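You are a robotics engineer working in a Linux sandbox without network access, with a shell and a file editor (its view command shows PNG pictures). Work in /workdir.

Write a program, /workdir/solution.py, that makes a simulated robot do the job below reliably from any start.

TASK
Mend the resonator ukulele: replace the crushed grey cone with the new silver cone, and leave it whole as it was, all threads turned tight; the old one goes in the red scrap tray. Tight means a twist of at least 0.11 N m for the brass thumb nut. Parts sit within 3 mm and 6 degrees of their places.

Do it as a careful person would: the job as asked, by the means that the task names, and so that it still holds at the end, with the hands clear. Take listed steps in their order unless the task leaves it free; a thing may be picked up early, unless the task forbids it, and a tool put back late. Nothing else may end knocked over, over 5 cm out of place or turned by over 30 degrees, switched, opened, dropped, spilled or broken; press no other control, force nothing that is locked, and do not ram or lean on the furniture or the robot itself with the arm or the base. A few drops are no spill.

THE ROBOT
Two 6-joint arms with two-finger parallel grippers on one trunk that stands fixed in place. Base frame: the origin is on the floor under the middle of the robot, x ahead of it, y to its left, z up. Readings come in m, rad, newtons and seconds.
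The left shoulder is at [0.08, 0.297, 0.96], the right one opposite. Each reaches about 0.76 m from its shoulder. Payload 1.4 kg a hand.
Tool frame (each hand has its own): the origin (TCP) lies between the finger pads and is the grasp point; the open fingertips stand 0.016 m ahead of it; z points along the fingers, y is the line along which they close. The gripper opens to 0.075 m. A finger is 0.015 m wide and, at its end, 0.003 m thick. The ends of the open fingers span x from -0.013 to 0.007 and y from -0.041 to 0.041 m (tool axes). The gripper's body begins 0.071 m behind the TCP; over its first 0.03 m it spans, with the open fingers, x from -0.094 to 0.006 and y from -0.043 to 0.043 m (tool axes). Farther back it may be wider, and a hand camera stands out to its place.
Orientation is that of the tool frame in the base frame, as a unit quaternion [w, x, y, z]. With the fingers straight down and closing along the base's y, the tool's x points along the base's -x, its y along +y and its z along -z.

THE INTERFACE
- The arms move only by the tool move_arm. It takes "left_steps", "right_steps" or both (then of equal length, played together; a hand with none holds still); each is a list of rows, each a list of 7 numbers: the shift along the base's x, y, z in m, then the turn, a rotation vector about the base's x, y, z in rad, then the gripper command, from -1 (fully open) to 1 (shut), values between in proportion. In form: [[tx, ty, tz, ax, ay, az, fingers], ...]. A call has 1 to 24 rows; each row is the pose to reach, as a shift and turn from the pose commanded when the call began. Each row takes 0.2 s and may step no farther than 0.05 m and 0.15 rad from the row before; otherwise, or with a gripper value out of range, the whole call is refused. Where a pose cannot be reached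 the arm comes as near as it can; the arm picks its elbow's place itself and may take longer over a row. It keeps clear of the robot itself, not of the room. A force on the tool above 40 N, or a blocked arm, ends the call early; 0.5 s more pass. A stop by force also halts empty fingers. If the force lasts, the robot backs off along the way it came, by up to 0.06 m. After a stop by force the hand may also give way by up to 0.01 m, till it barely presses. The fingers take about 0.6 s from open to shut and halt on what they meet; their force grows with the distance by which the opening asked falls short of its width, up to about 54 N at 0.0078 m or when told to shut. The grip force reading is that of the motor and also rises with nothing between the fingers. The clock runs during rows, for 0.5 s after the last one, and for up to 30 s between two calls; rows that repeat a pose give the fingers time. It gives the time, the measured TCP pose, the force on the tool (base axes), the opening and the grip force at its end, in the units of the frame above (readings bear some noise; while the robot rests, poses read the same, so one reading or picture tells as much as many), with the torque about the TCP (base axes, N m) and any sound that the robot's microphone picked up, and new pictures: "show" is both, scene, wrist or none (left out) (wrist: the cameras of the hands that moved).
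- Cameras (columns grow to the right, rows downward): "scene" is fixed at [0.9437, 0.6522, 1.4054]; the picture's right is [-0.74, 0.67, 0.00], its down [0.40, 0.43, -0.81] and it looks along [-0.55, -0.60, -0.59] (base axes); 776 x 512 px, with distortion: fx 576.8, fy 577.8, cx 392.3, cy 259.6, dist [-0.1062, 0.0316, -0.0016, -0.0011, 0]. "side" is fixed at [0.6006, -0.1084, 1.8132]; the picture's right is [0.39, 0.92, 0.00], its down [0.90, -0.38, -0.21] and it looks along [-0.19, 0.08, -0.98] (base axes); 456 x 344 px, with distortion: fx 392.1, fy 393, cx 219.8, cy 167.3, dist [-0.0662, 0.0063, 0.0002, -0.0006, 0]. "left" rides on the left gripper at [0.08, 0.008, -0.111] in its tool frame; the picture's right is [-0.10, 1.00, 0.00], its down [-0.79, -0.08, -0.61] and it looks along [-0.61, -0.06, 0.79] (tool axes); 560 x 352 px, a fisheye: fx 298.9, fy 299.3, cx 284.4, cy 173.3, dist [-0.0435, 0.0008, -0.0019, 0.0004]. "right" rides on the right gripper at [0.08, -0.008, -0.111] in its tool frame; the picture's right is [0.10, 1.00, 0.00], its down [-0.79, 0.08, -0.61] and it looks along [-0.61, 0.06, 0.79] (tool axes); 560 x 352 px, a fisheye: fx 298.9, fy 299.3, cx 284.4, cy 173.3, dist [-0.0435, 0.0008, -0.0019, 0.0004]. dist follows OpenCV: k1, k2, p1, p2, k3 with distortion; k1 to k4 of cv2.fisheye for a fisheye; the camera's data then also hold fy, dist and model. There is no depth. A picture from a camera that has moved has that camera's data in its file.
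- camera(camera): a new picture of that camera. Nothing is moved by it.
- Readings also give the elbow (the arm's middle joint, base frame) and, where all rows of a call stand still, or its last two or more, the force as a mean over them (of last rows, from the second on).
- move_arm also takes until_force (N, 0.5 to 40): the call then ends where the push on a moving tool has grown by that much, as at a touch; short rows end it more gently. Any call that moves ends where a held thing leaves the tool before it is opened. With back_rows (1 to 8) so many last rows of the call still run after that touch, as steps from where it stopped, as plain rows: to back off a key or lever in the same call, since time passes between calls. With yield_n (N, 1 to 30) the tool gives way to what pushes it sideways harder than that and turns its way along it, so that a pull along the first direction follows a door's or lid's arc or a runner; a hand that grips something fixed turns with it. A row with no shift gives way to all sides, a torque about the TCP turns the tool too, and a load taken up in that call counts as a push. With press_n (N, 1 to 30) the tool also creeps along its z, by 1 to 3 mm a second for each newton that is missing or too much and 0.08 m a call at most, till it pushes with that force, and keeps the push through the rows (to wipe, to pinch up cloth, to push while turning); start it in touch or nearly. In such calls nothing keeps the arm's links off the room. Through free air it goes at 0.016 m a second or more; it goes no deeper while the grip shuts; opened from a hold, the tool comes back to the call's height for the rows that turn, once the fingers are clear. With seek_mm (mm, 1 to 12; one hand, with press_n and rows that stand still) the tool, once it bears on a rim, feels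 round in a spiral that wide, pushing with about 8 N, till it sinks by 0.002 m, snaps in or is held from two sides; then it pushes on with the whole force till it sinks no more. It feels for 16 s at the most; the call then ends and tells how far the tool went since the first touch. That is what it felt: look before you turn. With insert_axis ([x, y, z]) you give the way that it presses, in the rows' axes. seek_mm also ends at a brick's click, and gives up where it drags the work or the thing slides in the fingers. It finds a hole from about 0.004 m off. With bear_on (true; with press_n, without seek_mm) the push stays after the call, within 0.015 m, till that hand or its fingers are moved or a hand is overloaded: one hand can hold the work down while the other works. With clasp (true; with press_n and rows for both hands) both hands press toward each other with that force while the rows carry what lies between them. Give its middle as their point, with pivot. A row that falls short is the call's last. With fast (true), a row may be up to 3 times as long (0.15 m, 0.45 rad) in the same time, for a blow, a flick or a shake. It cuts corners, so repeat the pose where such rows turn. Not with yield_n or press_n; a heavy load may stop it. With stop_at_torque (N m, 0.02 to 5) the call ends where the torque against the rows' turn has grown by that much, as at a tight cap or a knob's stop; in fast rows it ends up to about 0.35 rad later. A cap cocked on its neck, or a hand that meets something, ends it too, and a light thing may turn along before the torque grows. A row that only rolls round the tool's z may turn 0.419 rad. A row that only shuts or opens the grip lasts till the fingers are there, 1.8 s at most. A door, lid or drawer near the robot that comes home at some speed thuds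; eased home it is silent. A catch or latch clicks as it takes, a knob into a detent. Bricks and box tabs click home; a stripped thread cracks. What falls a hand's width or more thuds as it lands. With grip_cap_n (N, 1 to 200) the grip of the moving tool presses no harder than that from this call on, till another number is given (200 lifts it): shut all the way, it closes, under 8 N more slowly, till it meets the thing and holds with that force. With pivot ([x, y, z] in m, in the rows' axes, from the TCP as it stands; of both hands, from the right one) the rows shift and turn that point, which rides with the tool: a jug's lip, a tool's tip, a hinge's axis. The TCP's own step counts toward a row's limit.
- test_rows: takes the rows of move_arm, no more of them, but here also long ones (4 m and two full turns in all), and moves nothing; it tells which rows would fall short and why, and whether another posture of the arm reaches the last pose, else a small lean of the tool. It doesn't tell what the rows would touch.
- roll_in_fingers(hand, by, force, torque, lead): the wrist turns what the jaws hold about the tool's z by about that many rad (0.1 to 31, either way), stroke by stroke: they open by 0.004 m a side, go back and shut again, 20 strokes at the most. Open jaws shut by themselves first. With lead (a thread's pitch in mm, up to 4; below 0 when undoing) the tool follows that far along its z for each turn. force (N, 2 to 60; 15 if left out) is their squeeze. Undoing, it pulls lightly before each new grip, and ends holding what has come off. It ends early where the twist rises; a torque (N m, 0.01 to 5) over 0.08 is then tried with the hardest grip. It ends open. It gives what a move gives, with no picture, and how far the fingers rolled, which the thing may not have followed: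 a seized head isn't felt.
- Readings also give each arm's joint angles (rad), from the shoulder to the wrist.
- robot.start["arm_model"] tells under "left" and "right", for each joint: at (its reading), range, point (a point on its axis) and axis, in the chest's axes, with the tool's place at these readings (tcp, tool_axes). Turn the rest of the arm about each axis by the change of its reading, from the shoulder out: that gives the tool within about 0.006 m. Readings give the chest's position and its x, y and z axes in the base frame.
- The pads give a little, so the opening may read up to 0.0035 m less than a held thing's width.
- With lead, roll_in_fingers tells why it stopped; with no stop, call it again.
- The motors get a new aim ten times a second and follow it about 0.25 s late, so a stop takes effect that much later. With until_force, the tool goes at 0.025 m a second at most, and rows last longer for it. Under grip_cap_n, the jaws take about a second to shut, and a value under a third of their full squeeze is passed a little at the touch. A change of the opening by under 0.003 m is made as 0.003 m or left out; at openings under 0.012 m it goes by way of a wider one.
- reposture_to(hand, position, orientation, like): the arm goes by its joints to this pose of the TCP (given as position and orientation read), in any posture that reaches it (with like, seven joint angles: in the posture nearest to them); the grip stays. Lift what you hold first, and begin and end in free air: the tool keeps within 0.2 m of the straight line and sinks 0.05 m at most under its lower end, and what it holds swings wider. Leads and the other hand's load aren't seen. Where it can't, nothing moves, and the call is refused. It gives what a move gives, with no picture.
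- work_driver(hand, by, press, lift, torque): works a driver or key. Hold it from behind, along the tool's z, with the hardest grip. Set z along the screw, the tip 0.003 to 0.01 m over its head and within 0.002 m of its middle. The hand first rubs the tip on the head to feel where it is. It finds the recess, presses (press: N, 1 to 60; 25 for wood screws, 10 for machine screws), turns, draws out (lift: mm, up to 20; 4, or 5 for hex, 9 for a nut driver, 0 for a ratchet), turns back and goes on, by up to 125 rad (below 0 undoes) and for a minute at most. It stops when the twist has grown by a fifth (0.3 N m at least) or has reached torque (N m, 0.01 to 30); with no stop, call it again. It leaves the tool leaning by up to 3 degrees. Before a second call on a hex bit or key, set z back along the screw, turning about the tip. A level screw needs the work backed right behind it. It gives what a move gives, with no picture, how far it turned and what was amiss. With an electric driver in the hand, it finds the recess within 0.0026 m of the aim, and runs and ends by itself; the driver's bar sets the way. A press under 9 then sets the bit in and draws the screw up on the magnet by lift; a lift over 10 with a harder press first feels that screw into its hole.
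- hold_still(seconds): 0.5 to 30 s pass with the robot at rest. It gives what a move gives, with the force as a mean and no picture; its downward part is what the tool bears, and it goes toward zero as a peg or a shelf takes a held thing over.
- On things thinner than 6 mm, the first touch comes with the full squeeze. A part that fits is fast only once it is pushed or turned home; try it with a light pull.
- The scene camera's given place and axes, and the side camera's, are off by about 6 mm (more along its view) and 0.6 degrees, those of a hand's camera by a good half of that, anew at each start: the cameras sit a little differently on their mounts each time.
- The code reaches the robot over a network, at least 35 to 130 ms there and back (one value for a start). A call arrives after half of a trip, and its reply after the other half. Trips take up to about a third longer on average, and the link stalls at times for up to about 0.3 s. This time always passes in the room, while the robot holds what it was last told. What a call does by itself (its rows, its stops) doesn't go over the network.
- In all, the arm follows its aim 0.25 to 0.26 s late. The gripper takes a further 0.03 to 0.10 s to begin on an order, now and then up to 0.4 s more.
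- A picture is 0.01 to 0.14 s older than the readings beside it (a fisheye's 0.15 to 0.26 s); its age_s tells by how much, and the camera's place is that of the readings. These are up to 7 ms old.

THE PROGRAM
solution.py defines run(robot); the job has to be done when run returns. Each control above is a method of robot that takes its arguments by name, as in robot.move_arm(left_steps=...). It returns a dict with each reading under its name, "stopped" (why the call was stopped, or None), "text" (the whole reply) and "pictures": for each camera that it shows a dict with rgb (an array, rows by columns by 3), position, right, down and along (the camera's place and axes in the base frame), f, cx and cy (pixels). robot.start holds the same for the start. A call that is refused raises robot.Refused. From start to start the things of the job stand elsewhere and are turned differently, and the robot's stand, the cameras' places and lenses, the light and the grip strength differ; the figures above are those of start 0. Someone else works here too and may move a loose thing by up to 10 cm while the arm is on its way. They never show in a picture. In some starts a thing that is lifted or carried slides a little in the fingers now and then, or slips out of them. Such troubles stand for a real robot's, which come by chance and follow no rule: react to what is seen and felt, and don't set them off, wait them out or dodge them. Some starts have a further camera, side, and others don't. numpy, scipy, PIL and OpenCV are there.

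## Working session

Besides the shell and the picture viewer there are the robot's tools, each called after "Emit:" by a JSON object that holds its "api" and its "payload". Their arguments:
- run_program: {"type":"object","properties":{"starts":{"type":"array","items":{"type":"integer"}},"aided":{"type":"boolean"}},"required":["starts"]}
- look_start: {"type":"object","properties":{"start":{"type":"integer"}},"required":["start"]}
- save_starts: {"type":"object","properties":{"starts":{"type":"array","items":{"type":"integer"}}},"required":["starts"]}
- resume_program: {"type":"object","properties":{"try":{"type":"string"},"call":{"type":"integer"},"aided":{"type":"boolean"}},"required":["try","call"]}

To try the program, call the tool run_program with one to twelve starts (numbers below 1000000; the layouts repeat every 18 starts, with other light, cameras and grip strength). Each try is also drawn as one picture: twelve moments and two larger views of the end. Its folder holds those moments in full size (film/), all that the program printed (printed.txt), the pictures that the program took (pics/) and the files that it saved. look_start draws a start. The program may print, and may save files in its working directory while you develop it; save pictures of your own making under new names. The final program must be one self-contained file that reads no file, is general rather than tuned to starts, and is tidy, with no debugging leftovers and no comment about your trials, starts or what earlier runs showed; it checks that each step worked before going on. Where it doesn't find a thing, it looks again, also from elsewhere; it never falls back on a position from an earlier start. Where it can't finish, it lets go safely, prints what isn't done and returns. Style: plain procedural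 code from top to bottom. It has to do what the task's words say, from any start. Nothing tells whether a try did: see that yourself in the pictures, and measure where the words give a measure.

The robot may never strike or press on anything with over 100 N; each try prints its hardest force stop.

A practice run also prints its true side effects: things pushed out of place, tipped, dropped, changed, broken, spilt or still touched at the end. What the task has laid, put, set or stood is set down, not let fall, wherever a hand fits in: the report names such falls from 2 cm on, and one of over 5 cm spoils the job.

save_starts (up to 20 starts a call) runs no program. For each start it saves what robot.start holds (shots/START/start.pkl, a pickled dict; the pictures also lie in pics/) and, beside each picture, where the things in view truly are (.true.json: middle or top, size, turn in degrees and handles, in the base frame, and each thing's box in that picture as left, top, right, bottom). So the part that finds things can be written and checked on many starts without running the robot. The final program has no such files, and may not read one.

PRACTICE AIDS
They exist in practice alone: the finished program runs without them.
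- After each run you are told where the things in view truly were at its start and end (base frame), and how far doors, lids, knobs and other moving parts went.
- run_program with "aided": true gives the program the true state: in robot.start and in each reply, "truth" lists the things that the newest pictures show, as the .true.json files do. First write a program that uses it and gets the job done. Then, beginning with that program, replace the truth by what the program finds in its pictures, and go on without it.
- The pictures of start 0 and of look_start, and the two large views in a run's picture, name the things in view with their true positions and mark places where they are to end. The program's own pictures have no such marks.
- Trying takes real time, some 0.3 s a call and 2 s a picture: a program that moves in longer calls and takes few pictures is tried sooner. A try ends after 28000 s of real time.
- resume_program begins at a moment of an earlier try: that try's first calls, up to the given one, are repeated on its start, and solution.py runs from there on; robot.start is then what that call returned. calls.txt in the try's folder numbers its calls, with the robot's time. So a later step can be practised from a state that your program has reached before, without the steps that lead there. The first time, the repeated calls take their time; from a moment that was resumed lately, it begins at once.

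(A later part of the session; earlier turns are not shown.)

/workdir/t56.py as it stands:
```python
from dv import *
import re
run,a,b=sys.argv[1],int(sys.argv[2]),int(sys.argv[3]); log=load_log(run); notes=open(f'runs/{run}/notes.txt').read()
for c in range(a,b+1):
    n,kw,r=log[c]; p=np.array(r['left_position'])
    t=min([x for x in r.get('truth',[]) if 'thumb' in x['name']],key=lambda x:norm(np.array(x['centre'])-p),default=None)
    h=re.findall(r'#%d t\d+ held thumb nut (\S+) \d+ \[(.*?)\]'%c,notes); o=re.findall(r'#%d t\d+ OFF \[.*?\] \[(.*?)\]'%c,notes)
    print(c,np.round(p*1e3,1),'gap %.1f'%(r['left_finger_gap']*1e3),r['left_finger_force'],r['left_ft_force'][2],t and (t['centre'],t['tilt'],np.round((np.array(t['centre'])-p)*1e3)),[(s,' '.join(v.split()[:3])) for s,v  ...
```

```bash
cd /workdir && python3 t56.py 045_start96 360 380 | cut -c1-170; python3 - <<'E'
from dv import *
log=pickle.load(open('runs/045_start96/log.pkl','rb'))
for c,(n,kw,r) in enumerate(log):
    ex=[l for l in r.get('text','').split('\n') if not l.startswith(('left_', 'right_', 'clock', 'chest'))]
    if ex and c and n!='camera': print(c,ex)
print([k for k in log[5][2].keys()])
E
```

```text
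360 [381.3 355.2 756.7] gap 13.8 35.0 0.4 ([0.383, 0.355, 0.745], 180, array([  2.,  -0., -12.])) [] []
361 [380.1 354.6 770.9] gap 13.8 34.8 -0.5 ([0.381, 0.354, 0.758], 180, array([  1.,  -1., -13.])) [('0.95', '0. 0.2 -0.')] []
362 [486.2  85.  885.8] gap 13.8 34.6 0.0 ([0.486, 0.085, 0.872], 180, array([ -0.,   0., -14.])) [('0.98', '0. 0.1 -0.')] []
363 [489.   83.6 886.2] gap 13.8 34.7 -0.5 ([0.488, 0.083, 0.873], 180, array([ -1.,  -1., -13.])) [] []
364 [487.6  84.2 840.2] gap 13.8 34.7 0.4 ([0.487, 0.084, 0.827], 179, array([ -1.,  -0., -13.])) [('0.86', '0. 0.3 -0.'), ('0.89', '0. 0. 0.')] ['-0.6', '0.7', '17.5']
365 [489.6  86.5 830.9] gap 13.8 35.2 -0.1 ([0.489, 0.086, 0.817], 179, array([ -1.,  -1., -14.])) [('0.82', '0. -0.2 -0.')] ['2.5', '-0.1', '8.']
366 [490.   87.9 830. ] gap 13.8 35.0 0.4 ([0.489, 0.087, 0.816], 179, array([ -1.,  -1., -14.])) [('0.89', '-0.1 0.1 -0.')] ['3.2', '0.2', '7.1']
367 [489.9  86.9 828.1] gap 13.8 34.5 -0.9 ([0.489, 0.087, 0.815], 179, array([ -1.,   0., -13.])) [('0.82', '-0.1 0. 0.')] ['3.2', '-0.1', '5.4']
368 [490.5  86.7 825.7] gap 13.8 34.9 6.0 ([0.49, 0.087, 0.813], 179, array([ -1.,   0., -13.])) [('0.84', '0. -0. 0.'), ('0.8', '-0. -0.1 0.')] ['3.1', '-1.6', '3.']
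369 [490.   85.8 826. ] gap 13.8 34.4 4.6 ([0.49, 0.086, 0.813], 179, array([  0.,   0., -13.])) [('0.82', '-0. -0. 0.')] ['2.7', '-1.8', '3.']
370 [489.1  84.8 826.4] gap 13.8 34.4 1.8 ([0.489, 0.086, 0.813], 179, array([ -0.,   1., -13.])) [('0.77', '0. 0.1 0.')] ['2.1', '-1.4', '3.1']
371 [488.4  84.1 826.1] gap 13.8 34.6 3.6 ([0.489, 0.085, 0.813], 179, array([  1.,   1., -13.])) [('0.75', '-0.1 0. 0.')] ['0.9', '-1.3', '3.']
372 [486.2  83.1 825.2] gap 13.8 34.5 0.0 ([0.486, 0.084, 0.811], 179, array([ -0.,   1., -14.])) [('0.86', '0. -0.1 0.')] ['-0.7', '0.6', '1.6']
373 [486.2  82.9 823.7] gap 13.8 35.1 -0.3 ([0.486, 0.084, 0.81], 179, array([ -0.,   1., -14.])) [('0.84', '0.1 -0. 0.')] ['-0.6', '0.5', '0.2']
374 [485.9  83.  821.3] gap 13.8 34.9 -0.5 ([0.486, 0.084, 0.808], 179, array([  0.,   1., -13.])) [('0.86', '0.1 0.1 0.')] ['-0.5', '0.9', '-2.4']
375 [485.2  82.9 820.9] gap 27.8 0.0 0.5 ([0.486, 0.085, 0.805], 180, array([  1.,   2., -16.])) [] []
376 [485.2  82.1 853.7] gap 27.8 0.1 -1.9 ([0.486, 0.085, 0.805], 180, array([  1.,   3., -49.])) [] []
377 [486.7  81.8 850.1] gap 27.8 0.1 -0.1 ([0.486, 0.085, 0.805], 180, array([ -1.,   3., -45.])) [] []
378 [486.9  84.1 821.1] gap 27.8 0.0 0.7 ([0.486, 0.085, 0.805], 180, array([ -1.,   1., -16.])) [] []
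379 [488.6  84.1 817.4] gap 27.8 0.3 0.9 ([0.486, 0.085, 0.805], 180, array([ -3.,   1., -12.])) [] []
380 [486.1  81.5 818.1] gap 15.0 26.6 0.2 ([0.487, 0.085, 0.805], 179, array([  1.,   4., -13.])) [] []
1 ["right joints allow a turn about the tool's z of: [2.269, -2.094]"]
2 ["left joints allow a turn about the tool's z of: [2.094, -2.269]"]
3 ["left joints allow a turn about the tool's z of: [2.094, -2.269]"]
6 ["left joints allow a turn about the tool's z of: [2.094, -2.094]"]
7 ["left joints allow a turn about the tool's z of: [0.349, -3.84]"]
8 ["left joints allow a turn about the tool's z of: [1.222, -2.967]"]
9 ["left joints allow a turn about the tool's z of: [2.094, -2.094]"]
10 ["left joints allow a turn about the tool's z of: [2.793, -1.396]"]
11 ["left joints allow a turn about the tool's z of: [3.84, -0.349]"]
12 ["left joints allow a turn about the tool's z of: [3.665, -0.524]"]
13 ["left joints allow a turn about the tool's z of: [3.665, -0.524]"]
14 ["left joints allow a turn about the tool's z of: [3.665, -0.524]"]
15 ["left joints allow a turn about the tool's z of: [0.873, -3.316]"]
16 ["left joints allow a turn about the tool's z of: [0.349, -3.84]"]
17 ["left joints allow a turn about the tool's z of: [0.349, -3.84]"]
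18 ["left joints allow a turn about the tool's z of: [0.349, -3.84]"]
21 ["left joints allow a turn about the tool's z of: [3.142, -1.396]"]
22 ["left joints allow a turn about the tool's z of: [2.094, -2.094]"]
23 ["left joints allow a turn about the tool's z of: [2.094, -2.094]"]
24 ["left joints allow a turn about the tool's z of: [2.094, -2.094]"]
25 ["left joints allow a turn about the tool's z of: [2.094, -2.094]"]
26 ["left joints allow a turn about the tool's z of: [2.094, -2.094]"]
27 ["left joints allow a turn about the tool's z of: [4.189, 0.0]"]
28 ["left joints allow a turn about the tool's z of: [4.189, 0.0]"]
29 ["left joints allow a turn about the tool's z of: [4.189, 0.0]"]
30 ["left joints allow a turn about the tool's z of: [4.189, 0.0]"]
31 ["left joints allow a turn about the tool's z of: [4.189, 0.0]"]
32 ["left joints allow a turn about the tool's z of: [4.189, 0.0]"]
33 ["left joints allow a turn about the tool's z of: [4.189, 0.0]"]
34 ["left joints allow a turn about the tool's z of: [4.189, 0.0]"]
35 ["left joints allow a turn about the tool's z of: [4.189, 0.0]"]
36 ["left joints allow a turn about the tool's z of: [4.189, 0.0]"]
37 ["left joints allow a turn about the tool's z of: [4.189, 0.0]"]
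38 ["left joints allow a turn about the tool's z of: [2.094, -2.094]"]
39 ["left joints allow a turn about the tool's z of: [2.094, -2.094]"]
40 ["left joints allow a turn about the tool's z of: [2.094, -2.094]"]
41 ["left joints allow a turn about the tool's z of: [0.0, -4.189]"]
42 ["left joints allow a turn about the tool's z of: [2.793, -1.396]"]
43 ["left joints allow a turn about the tool's z of: [4.189, 0.0]"]
44 ["left joints allow a turn about the tool's z of: [4.189, 0.0]"]
45 ["left joints allow a turn about the tool's z of: [1.396, -2.793]"]
46 ["left joints allow a turn about the tool's z of: [0.0, -4.189]"]
47 ["left joints allow a turn about the tool's z of: [2.793, -1.396]"]
48 ["left joints allow a turn about the tool's z of: [4.189, 0.0]"]
49 ["left joints allow a turn about the tool's z of: [4.189, 0.0]"]
50 ["left joints allow a turn about the tool's z of: [1.396, -2.793]"]
51 ["left joints allow a turn about the tool's z of: [0.0, -4.189]"]
52 ["left joints allow a turn about the tool's z of: [2.793, -1.396]"]
53 ["left joints allow a turn about the tool's z of: [4.189, 0.0]"]
54 ["left joints allow a turn about the tool's z of: [4.189, 0.0]"]
55 ["left joints allow a turn about the tool's z of: [4.189, 0.0]"]
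56 ["left joints allow a turn about the tool's z of: [4.189, 0.0]"]
57 ["left joints allow a turn about the tool's z of: [2.094, -2.094]"]
58 ["left joints allow a turn about the tool's z of: [2.094, -2.094]"]
59 ["left joints allow a turn about the tool's z of: [2.094, -2.094]"]
60 ["left joints allow a turn about the tool's z of: [2.094, -2.094]"]
61 ["left joints allow a turn about the tool's z of: [2.094, -2.094]"]
62 ["left joints allow a turn about the tool's z of: [2.094, -2.094]"]
63 ["left joints allow a turn about the tool's z of: [2.094, -2.094]"]
64 ["left joints allow a turn about the tool's z of: [2.094, -2.094]"]
65 ["left joints allow a turn about the tool's z of: [2.094, -2.094]"]
66 ["left joints allow a turn about the tool's z of: [2.094, -2.094]"]
67 ["left joints allow a turn about the tool's z of: [2.094, -2.094]"]
68 ["left joints allow a turn about the tool's z of: [2.094, -2.094]"]
69 ["left joints allow a turn about the tool's z of: [2.094, -2.094]"]
70 ["left joints allow a turn about the tool's z of: [2.094, -2.094]"]
71 ["left joints allow a turn about the tool's z of: [1.047, 0.0]"]
72 ["left joints allow a turn about the tool's z of: [1.047, 0.0]"]
73 ["left joints allow a turn about the tool's z of: [1.047, 0.0]"]
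74 ["left joints allow a turn about the tool's z of: [0.873, 0.0]"]
75 ["left joints allow a turn about the tool's z of: [1.047, 0.0]"]
76 ["left joints allow a turn about the tool's z of: [1.047, 0.0]"]
77 ["left joints allow a turn about the tool's z of: [1.047, 0.0]"]
78 ["left joints allow a turn about the tool's z of: [0.873, 0.0]"]
79 ["left joints allow a turn about the tool's z of: [1.047, 0.0]"]
80 ["left joints allow a turn about the tool's z of: [1.047, 0.0]"]
81 ["left joints allow a turn about the tool's z of: [0.873, 0.0]"]
82 ["left joints allow a turn about the tool's z of: [2.094, -2.094]"]
83 ["left joints allow a turn about the tool's z of: [2.094, -2.094]"]
84 ["left joints allow a turn about the tool's z of: [2.094, -2.094]"]
85 ["left joints allow a turn about the tool's z of: [0.0, -1.047]"]
86 ["left joints allow a turn about the tool's z of: [2.793, -1.396]"]
87 ["left joints allow a turn about the tool's z of: [1.047, 0.0]"]
88 ["left joints allow a turn about the tool's z of: [1.047, 0.0]"]
89 ["left joints allow a turn about the tool's z of: [1.396, -2.793]"]
90 ["left joints allow a turn about the tool's z of: [0.0, -0.873]"]
91 ["left joints allow a turn about the tool's z of: [2.793, -1.396]"]
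92 ["left joints allow a turn about the tool's z of: [1.047, 0.0]"]
93 ["left joints allow a turn about the tool's z of: [1.047, 0.0]"]
94 ["left joints allow a turn about the tool's z of: [1.396, -2.793]"]
95 ["left joints allow a turn about the tool's z of: [0.0, -0.873]"]
96 ["left joints allow a turn about the tool's z of: [2.793, -1.396]"]
97 ["left joints allow a turn about the tool's z of: [1.047, 0.0]"]
98 ["left joints allow a turn about the tool's z of: [1.047, 0.0]"]
99 ["left joints allow a turn about the tool's z of: [1.047, 0.0]"]
100 ["left joints allow a turn about the tool's z of: [0.873, 0.0]"]
101 ["left joints allow a turn about the tool's z of: [2.094, -2.094]"]
102 ["left joints allow a turn about the tool's z of: [2.094, -2.094]"]
103 ["left joints allow a turn about the tool's z of: [2.094, -2.094]"]
104 ["left joints allow a turn about the tool's z of: [2.094, -2.094]"]
105 ["left joints allow a turn about the tool's z of: [2.094, -2.094]"]
106 ["left joints allow a turn about the tool's z of: [2.094, -2.094]"]
107 ["left joints allow a turn about the tool's z of: [2.094, -2.094]", 'heard: thud', 'stopped in row 13 (left hand): the held thing left the tool; the commanded pose is now the measured one']
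108 ["left joints allow a turn about the tool's z of: [2.094, -2.094]"]
109 ["left joints allow a turn about the tool's z of: [2.094, -2.269]"]
110 ["right joints allow a turn about the tool's z of: [2.269, -2.094]"]
111 ["right joints allow a turn about the tool's z of: [2.269, -2.094]"]
112 ["left joints allow a turn about the tool's z of: [2.094, -2.094]"]
113 ["left joints allow a turn about the tool's z of: [0.698, -3.491]"]
114 ["left joints allow a turn about the tool's z of: [3.491, -0.698]"]
115 ["left joints allow a turn about the tool's z of: [2.094, -2.094]"]
116 ["left joints allow a turn about the tool's z of: [2.094, -2.094]"]
117 ["left joints allow a turn about the tool's z of: [2.094, -2.094]"]
118 ["left joints allow a turn about the tool's z of: [2.094, -2.094]"]
119 ["left joints allow a turn about the tool's z of: [2.094, -2.094]"]
120 ["left joints allow a turn about the tool's z of: [2.094, -2.094]"]
121 ["left joints allow a turn about the tool's z of: [2.094, -2.094]"]
122 ["left joints allow a turn about the tool's z of: [2.094, -2.094]"]
123 ["left joints allow a turn about the tool's z of: [2.094, -2.094]"]
124 ["left joints allow a turn about the tool's z of: [2.094, -2.094]"]
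125 ["left joints allow a turn about the tool's z of: [2.094, -2.094]"]
126 ["right joints allow a turn about the tool's z of: [2.269, -2.094]"]
127 ["left joints allow a turn about the tool's z of: [3.665, -0.524]"]
128 ["left joints allow a turn about the tool's z of: [3.665, -0.524]"]
129 ["left joints allow a turn about the tool's z of: [3.665, -0.524]"]
130 ["left joints allow a turn about the tool's z of: [0.873, -3.316]"]
131 ["left joints allow a turn about the tool's z of: [0.349, -3.84]"]
132 ["left joints allow a turn about the tool's z of: [0.349, -3.84]"]
133 ["left joints allow a turn about the tool's z of: [0.349, -3.84]"]
136 ["left joints allow a turn about the tool's z of: [3.142, -1.396]"]
137 ["left joints allow a turn about the tool's z of: [2.094, -2.094]"]
138 ["left joints allow a turn about the tool's z of: [2.094, -2.094]"]
139 ["left joints allow a turn about the tool's z of: [2.094, -2.094]"]
140 ["left joints allow a turn about the tool's z of: [2.094, -2.094]"]
141 ["left joints allow a turn about the tool's z of: [2.094, -2.094]"]
142 ["left joints allow a turn about the tool's z of: [2.094, -2.094]"]
143 ["left joints allow a turn about the tool's z of: [4.189, 0.0]"]
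144 ["left joints allow a turn about the tool's z of: [4.189, 0.0]"]
145 ["left joints allow a turn about the tool's z of: [4.189, 0.0]"]
146 ["left joints allow a turn about the tool's z of: [4.189, 0.0]"]
147 ["left joints allow a turn about the tool's z of: [4.189, 0.0]"]
148 ["left joints allow a turn about the tool's z of: [4.189, 0.0]"]
149 ["left joints allow a turn about the tool's z of: [4.189, 0.0]"]
150 ["left joints allow a turn about the tool's z of: [4.189, 0.0]"]
151 ["left joints allow a turn about the tool's z of: [4.189, 0.0]"]
152 ["left joints allow a turn about the tool's z of: [4.189, 0.0]"]
153 ["left joints allow a turn about the tool's z of: [4.189, 0.0]"]
154 ["left joints allow a turn about the tool's z of: [2.094, -2.094]"]
155 ["left joints allow a turn about the tool's z of: [2.094, -2.094]"]
156 ["left joints allow a turn about the tool's z of: [2.094, -2.094]"]
157 ["left joints allow a turn about the tool's z of: [0.0, -4.189]"]
158 ["left joints allow a turn about the tool's z of: [2.793, -1.396]"]
159 ["left joints allow a turn about the tool's z of: [4.189, 0.0]"]
160 ["left joints allow a turn about the tool's z of: [4.189, 0.0]"]
161 ["left joints allow a turn about the tool's z of: [1.396, -2.793]"]
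162 ["left joints allow a turn about the tool's z of: [0.0, -4.189]"]
163 ["left joints allow a turn about the tool's z of: [2.793, -1.396]"]
164 ["left joints allow a turn about the tool's z of: [4.189, 0.0]"]
165 ["left joints allow a turn about the tool's z of: [4.189, 0.0]"]
166 ["left joints allow a turn about the tool's z of: [1.396, -2.793]"]
167 ["left joints allow a turn about the tool's z of: [0.0, -4.189]"]
168 ["left joints allow a turn about the tool's z of: [2.793, -1.396]"]
169 ["left joints allow a turn about the tool's z of: [4.189, 0.0]"]
170 ["left joints allow a turn about the tool's z of: [4.189, 0.0]"]
171 ["left joints allow a turn about the tool's z of: [4.189, 0.0]"]
172 ["left joints allow a turn about the tool's z of: [4.189, 0.0]"]
173 ["left joints allow a turn about the tool's z of: [2.094, -2.094]"]
174 ["left joints allow a turn about the tool's z of: [2.094, -2.094]"]
175 ["left joints allow a turn about the tool's z of: [2.094, -2.094]"]
176 ["left joints allow a turn about the tool's z of: [2.094, -2.094]"]
177 ["left joints allow a turn about the tool's z of: [2.094, -2.094]"]
178 ["left joints allow a turn about the tool's z of: [2.094, -2.094]"]
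179 ["left joints allow a turn about the tool's z of: [0.873, -2.967]"]
< truncated lines 195-1174 >
... about the tool's z of: [2.094, -2.094]"]
1166 ["left joints allow a turn about the tool's z of: [2.094, -2.094]"]
1167 ["left joints allow a turn about the tool's z of: [2.094, -2.094]"]
1168 ["left joints allow a turn about the tool's z of: [0.0, -0.873]"]
1169 ["left joints allow a turn about the tool's z of: [0.0, -0.873]"]
1170 ["left joints allow a turn about the tool's z of: [0.0, -0.873]"]
1171 ["left joints allow a turn about the tool's z of: [0.0, -0.698]"]
1172 ["left joints allow a turn about the tool's z of: [2.094, -2.094]"]
1173 ["left joints allow a turn about the tool's z of: [2.094, -2.094]"]
1174 ["left joints allow a turn about the tool's z of: [2.094, -2.269]"]
1175 ["right joints allow a turn about the tool's z of: [2.094, -2.094]"]
1176 ["right joints allow a turn about the tool's z of: [2.094, -2.094]"]
1177 ["right joints allow a turn about the tool's z of: [2.094, -2.094]"]
1178 ["left joints allow a turn about the tool's z of: [3.665, -0.349]"]
1179 ["left joints allow a turn about the tool's z of: [3.665, -0.349]"]
1180 ["left joints allow a turn about the tool's z of: [3.665, -0.349]"]
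1181 ["left joints allow a turn about the tool's z of: [0.873, -3.316]"]
1182 ["left joints allow a turn about the tool's z of: [0.349, -3.665]"]
1183 ["left joints allow a turn about the tool's z of: [0.349, -3.665]"]
1184 ["left joints allow a turn about the tool's z of: [0.349, -3.665]"]
1187 ["left joints allow a turn about the tool's z of: [2.094, -2.094]"]
1188 ["left joints allow a turn about the tool's z of: [2.094, -2.094]"]
1189 ["left joints allow a turn about the tool's z of: [2.094, -2.094]"]
1190 ["left joints allow a turn about the tool's z of: [2.094, -2.094]"]
1191 ["left joints allow a turn about the tool's z of: [2.094, -2.094]"]
1192 ["left joints allow a turn about the tool's z of: [2.094, -2.094]"]
1193 ["left joints allow a turn about the tool's z of: [2.094, -2.094]"]
1194 ["left joints allow a turn about the tool's z of: [2.094, -2.094]"]
1195 ["left joints allow a turn about the tool's z of: [0.0, -0.873]"]
1196 ["left joints allow a turn about the tool's z of: [0.0, -0.873]"]
1197 ["left joints allow a turn about the tool's z of: [2.094, -2.094]"]
1198 ["left joints allow a turn about the tool's z of: [2.094, -2.094]"]
1199 ["left joints allow a turn about the tool's z of: [2.094, -2.094]"]
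1200 ["left joints allow a turn about the tool's z of: [0.0, -0.873]"]
1201 ["left joints allow a turn about the tool's z of: [0.0, -0.873]"]
1202 ["left joints allow a turn about the tool's z of: [2.094, -2.094]"]
1203 ["left joints allow a turn about the tool's z of: [2.094, -2.094]"]
1204 ["left joints allow a turn about the tool's z of: [2.094, -2.094]"]
1205 ["left joints allow a turn about the tool's z of: [0.0, -0.873]"]
1206 ["left joints allow a turn about the tool's z of: [0.0, -0.873]"]
1207 ["left joints allow a turn about the tool's z of: [2.094, -2.094]"]
1208 ["left joints allow a turn about the tool's z of: [2.094, -2.094]"]
1209 ["left joints allow a turn about the tool's z of: [2.094, -2.094]"]
1210 ["left joints allow a turn about the tool's z of: [0.0, -0.873]"]
1211 ["left joints allow a turn about the tool's z of: [0.0, -0.873]"]
1212 ["left joints allow a turn about the tool's z of: [2.094, -2.094]"]
1213 ["left joints allow a turn about the tool's z of: [2.094, -2.094]"]
1214 ["left joints allow a turn about the tool's z of: [2.094, -2.094]"]
1215 ["left joints allow a turn about the tool's z of: [0.0, -0.873]"]
1216 ["left joints allow a turn about the tool's z of: [0.0, -0.873]"]
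1217 ["left joints allow a turn about the tool's z of: [2.094, -2.094]"]
1218 ["left joints allow a turn about the tool's z of: [2.094, -2.094]"]
1219 ["left joints allow a turn about the tool's z of: [2.094, -2.094]"]
1220 ["left joints allow a turn about the tool's z of: [0.0, -0.873]"]
1221 ["left joints allow a turn about the tool's z of: [0.0, -0.873]"]
1222 ["left joints allow a turn about the tool's z of: [2.094, -2.094]"]
1223 ["left joints allow a turn about the tool's z of: [2.094, -2.094]"]
1224 ["left joints allow a turn about the tool's z of: [2.094, -2.094]"]
1225 ["left joints allow a turn about the tool's z of: [0.0, -0.873]"]
1226 ["left joints allow a turn about the tool's z of: [0.0, -0.873]"]
1227 ["left joints allow a turn about the tool's z of: [2.094, -2.094]"]
1228 ["left joints allow a turn about the tool's z of: [2.094, -2.094]"]
1229 ["left joints allow a turn about the tool's z of: [2.094, -2.094]"]
1230 ["left joints allow a turn about the tool's z of: [0.0, -0.873]"]
1231 ["left joints allow a turn about the tool's z of: [0.0, -0.873]"]
1232 ["left joints allow a turn about the tool's z of: [0.0, -0.873]"]
1233 ["left joints allow a turn about the tool's z of: [0.0, -0.698]"]
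1234 ["left joints allow a turn about the tool's z of: [2.094, -2.094]"]
1235 ["left joints allow a turn about the tool's z of: [2.094, -2.094]"]
1236 ["left joints allow a turn about the tool's z of: [2.094, -2.094]"]
1237 ["left joints allow a turn about the tool's z of: [2.094, -2.094]"]
1238 ["left joints allow a turn about the tool's z of: [2.094, -2.094]"]
1239 ["left joints allow a turn about the tool's z of: [2.094, -2.094]"]
1240 ["left joints allow a turn about the tool's z of: [0.0, -0.873]"]
1241 ["left joints allow a turn about the tool's z of: [0.0, -0.873]"]
1242 ["left joints allow a turn about the tool's z of: [2.094, -2.094]"]
1243 ["left joints allow a turn about the tool's z of: [2.094, -2.094]"]
1244 ["left joints allow a turn about the tool's z of: [2.094, -2.094]"]
1245 ["left joints allow a turn about the tool's z of: [0.0, -0.873]"]
1246 ["left joints allow a turn about the tool's z of: [0.0, -0.873]"]
1247 ["left joints allow a turn about the tool's z of: [2.094, -2.094]"]
1248 ["left joints allow a turn about the tool's z of: [2.094, -2.094]"]
1249 ["left joints allow a turn about the tool's z of: [2.094, -2.094]"]
1250 ["left joints allow a turn about the tool's z of: [0.0, -0.873]"]
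1251 ["left joints allow a turn about the tool's z of: [0.0, -0.873]"]
1252 ["left joints allow a turn about the tool's z of: [2.094, -2.094]"]
1253 ["left joints allow a turn about the tool's z of: [2.094, -2.094]"]
1254 ["left joints allow a turn about the tool's z of: [2.094, -2.094]"]
1255 ["left joints allow a turn about the tool's z of: [0.0, -0.873]"]
1256 ["left joints allow a turn about the tool's z of: [0.0, -0.873]"]
1257 ["left joints allow a turn about the tool's z of: [2.094, -2.094]"]
1258 ["left joints allow a turn about the tool's z of: [2.094, -2.094]"]
1259 ["left joints allow a turn about the tool's z of: [2.094, -2.094]"]
1260 ["left joints allow a turn about the tool's z of: [0.0, -0.873]"]
1261 ["left joints allow a turn about the tool's z of: [0.0, -0.873]"]
1262 ["left joints allow a turn about the tool's z of: [2.094, -2.094]"]
1263 ["left joints allow a turn about the tool's z of: [2.094, -2.094]"]
1264 ["left joints allow a turn about the tool's z of: [2.094, -2.094]"]
1265 ["left joints allow a turn about the tool's z of: [0.0, -0.873]"]
1266 ["left joints allow a turn about the tool's z of: [0.0, -0.873]"]
1267 ["left joints allow a turn about the tool's z of: [2.094, -2.094]"]
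1268 ["left joints allow a turn about the tool's z of: [2.094, -2.094]"]
1269 ["left joints allow a turn about the tool's z of: [2.094, -2.094]"]
1270 ["left joints allow a turn about the tool's z of: [0.0, -0.873]"]
1271 ["left joints allow a turn about the tool's z of: [0.0, -0.873]"]
1272 ["left joints allow a turn about the tool's z of: [2.094, -2.094]"]
1273 ["left joints allow a turn about the tool's z of: [2.094, -2.094]"]
1274 ["left joints allow a turn about the tool's z of: [2.094, -2.094]"]
1275 ["left joints allow a turn about the tool's z of: [0.0, -0.873]"]
1276 ["left joints allow a turn about the tool's z of: [0.0, -0.873]"]
1277 ["left joints allow a turn about the tool's z of: [0.0, -0.873]"]
1278 ["left joints allow a turn about the tool's z of: [0.0, -0.698]"]
1279 ["left joints allow a turn about the tool's z of: [2.094, -2.094]"]
1280 ["left joints allow a turn about the tool's z of: [2.094, -2.094]"]
1281 ["left joints allow a turn about the tool's z of: [2.094, -2.094]"]
1282 ["left joints allow a turn about the tool's z of: [2.094, -2.094]"]
1283 ["left joints allow a turn about the tool's z of: [2.094, -2.094]"]
1284 ["left joints allow a turn about the tool's z of: [2.094, -2.094]"]
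1285 ["left joints allow a turn about the tool's z of: [0.0, -0.873]"]
1286 ["left joints allow a turn about the tool's z of: [0.0, -0.873]"]
1287 ["left joints allow a turn about the tool's z of: [2.094, -2.094]"]
1288 ["left joints allow a turn about the tool's z of: [2.094, -2.094]"]
1289 ["left joints allow a turn about the tool's z of: [2.094, -2.094]"]
1290 ["left joints allow a turn about the tool's z of: [0.0, -0.873]"]
1291 ["left joints allow a turn about the tool's z of: [0.0, -0.873]"]
1292 ["left joints allow a turn about the tool's z of: [2.094, -2.094]"]
1293 ["left joints allow a turn about the tool's z of: [2.094, -2.094]"]
1294 ["left joints allow a turn about the tool's z of: [2.094, -2.094]"]
1295 ["left joints allow a turn about the tool's z of: [0.0, -0.873]"]
1296 ["left joints allow a turn about the tool's z of: [0.0, -0.873]"]
1297 ["left joints allow a turn about the tool's z of: [2.094, -2.094]"]
1298 ["left joints allow a turn about the tool's z of: [2.094, -2.094]"]
1299 ["left joints allow a turn about the tool's z of: [2.094, -2.094]"]
1300 ["left joints allow a turn about the tool's z of: [0.0, -0.873]"]
1301 ["left joints allow a turn about the tool's z of: [0.0, -0.873]"]
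1302 ["left joints allow a turn about the tool's z of: [2.094, -2.094]"]
1303 ["left joints allow a turn about the tool's z of: [2.094, -2.094]"]
1304 ["left joints allow a turn about the tool's z of: [2.094, -2.094]"]
1305 ["left joints allow a turn about the tool's z of: [0.0, -0.873]"]
1306 ["left joints allow a turn about the tool's z of: [0.0, -0.873]"]
1307 ["left joints allow a turn about the tool's z of: [2.094, -2.094]"]
1308 ["left joints allow a turn about the tool's z of: [2.094, -2.094]"]
1309 ["left joints allow a turn about the tool's z of: [2.094, -2.094]"]
1310 ["left joints allow a turn about the tool's z of: [0.0, -0.873]"]
1311 ["left joints allow a turn about the tool's z of: [0.0, -0.873]"]
1312 ["left joints allow a turn about the tool's z of: [2.094, -2.094]"]
1313 ["left joints allow a turn about the tool's z of: [2.094, -2.094]"]
1314 ["left joints allow a turn about the tool's z of: [2.094, -2.094]"]
1315 ["left joints allow a turn about the tool's z of: [0.0, -0.873]"]
1316 ["left joints allow a turn about the tool's z of: [0.0, -0.873]"]
1317 ["left joints allow a turn about the tool's z of: [2.094, -2.094]"]
1318 ["left joints allow a turn about the tool's z of: [2.094, -2.094]"]
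1319 ["left joints allow a turn about the tool's z of: [2.094, -2.094]"]
1320 ["left joints allow a turn about the tool's z of: [0.0, -0.873]"]
1321 ["left joints allow a turn about the tool's z of: [0.0, -0.873]"]
1322 ["left joints allow a turn about the tool's z of: [0.0, -0.873]"]
1323 ["left joints allow a turn about the tool's z of: [0.0, -0.698]"]
1324 ["left joints allow a turn about the tool's z of: [2.094, -2.094]"]
1325 ["left joints allow a turn about the tool's z of: [2.094, -2.094]"]
1326 ["left joints allow a turn about the tool's z of: [2.094, -2.094]"]
1327 ["left joints allow a turn about the tool's z of: [2.094, -2.094]"]
1328 ["left joints allow a turn about the tool's z of: [2.094, -2.094]"]
1329 ["left joints allow a turn about the tool's z of: [2.094, -2.094]"]
1330 ["left joints allow a turn about the tool's z of: [0.0, -0.873]"]
1331 ["left joints allow a turn about the tool's z of: [0.0, -0.873]"]
1332 ["left joints allow a turn about the tool's z of: [2.094, -2.094]"]
1333 ["left joints allow a turn about the tool's z of: [2.094, -2.094]"]
1334 ["left joints allow a turn about the tool's z of: [2.094, -2.094]"]
1335 ["left joints allow a turn about the tool's z of: [0.0, -0.873]"]
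1336 ["left joints allow a turn about the tool's z of: [0.0, -0.873]"]
1337 ["left joints allow a turn about the tool's z of: [2.094, -2.094]"]
1338 ["left joints allow a turn about the tool's z of: [2.094, -2.094]"]
1339 ["left joints allow a turn about the tool's z of: [2.094, -2.094]"]
1340 ["left joints allow a turn about the tool's z of: [0.0, -0.873]"]
1341 ["left joints allow a turn about the tool's z of: [0.0, -0.873]"]
1342 ["left joints allow a turn about the tool's z of: [2.094, -2.094]"]
1343 ["left joints allow a turn about the tool's z of: [2.094, -2.094]"]
1344 ["left joints allow a turn about the tool's z of: [2.094, -2.094]"]
1345 ["left joints allow a turn about the tool's z of: [0.0, -0.873]"]
1346 ["left joints allow a turn about the tool's z of: [0.0, -0.873]"]
1347 ["left joints allow a turn about the tool's z of: [2.094, -2.094]"]
1348 ["left joints allow a turn about the tool's z of: [2.094, -2.094]"]
1349 ["left joints allow a turn about the tool's z of: [2.094, -2.094]"]
1350 ["left joints allow a turn about the tool's z of: [0.0, -0.873]"]
1351 ["left joints allow a turn about the tool's z of: [0.0, -0.873]"]
1352 ["left joints allow a turn about the tool's z of: [2.094, -2.094]"]
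1353 ["left joints allow a turn about the tool's z of: [2.094, -2.094]"]
1354 ["left joints allow a turn about the tool's z of: [2.094, -2.094]"]
1355 ["left joints allow a turn about the tool's z of: [0.0, -0.873]"]
1356 ["left joints allow a turn about the tool's z of: [0.0, -0.873]"]
1357 ["left joints allow a turn about the tool's z of: [2.094, -2.094]"]
1358 ["left joints allow a turn about the tool's z of: [2.094, -2.094]"]
1359 ["left joints allow a turn about the tool's z of: [2.094, -2.094]"]
1360 ["left joints allow a turn about the tool's z of: [0.0, -0.873]"]
1361 ["left joints allow a turn about the tool's z of: [0.0, -0.873]"]
1362 ["left joints allow a turn about the tool's z of: [2.094, -2.094]"]
1363 ["left joints allow a turn about the tool's z of: [2.094, -2.094]"]
1364 ["left joints allow a turn about the tool's z of: [2.094, -2.094]"]
1365 ["left joints allow a turn about the tool's z of: [0.0, -0.873]"]
1366 ["left joints allow a turn about the tool's z of: [0.0, -0.873]"]
1367 ["left joints allow a turn about the tool's z of: [0.0, -0.873]"]
1368 ["left joints allow a turn about the tool's z of: [0.0, -0.698]"]
1369 ["left joints allow a turn about the tool's z of: [2.094, -2.094]"]
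1370 ["left joints allow a turn about the tool's z of: [2.094, -2.094]"]
1371 ["left joints allow a turn about the tool's z of: [2.094, -2.269]"]
1372 ["right joints allow a turn about the tool's z of: [2.094, -2.094]"]
1373 ["right joints allow a turn about the tool's z of: [2.094, -2.094]"]
['stopped', 'text', 'taken', 'truth', 'pictures']
```

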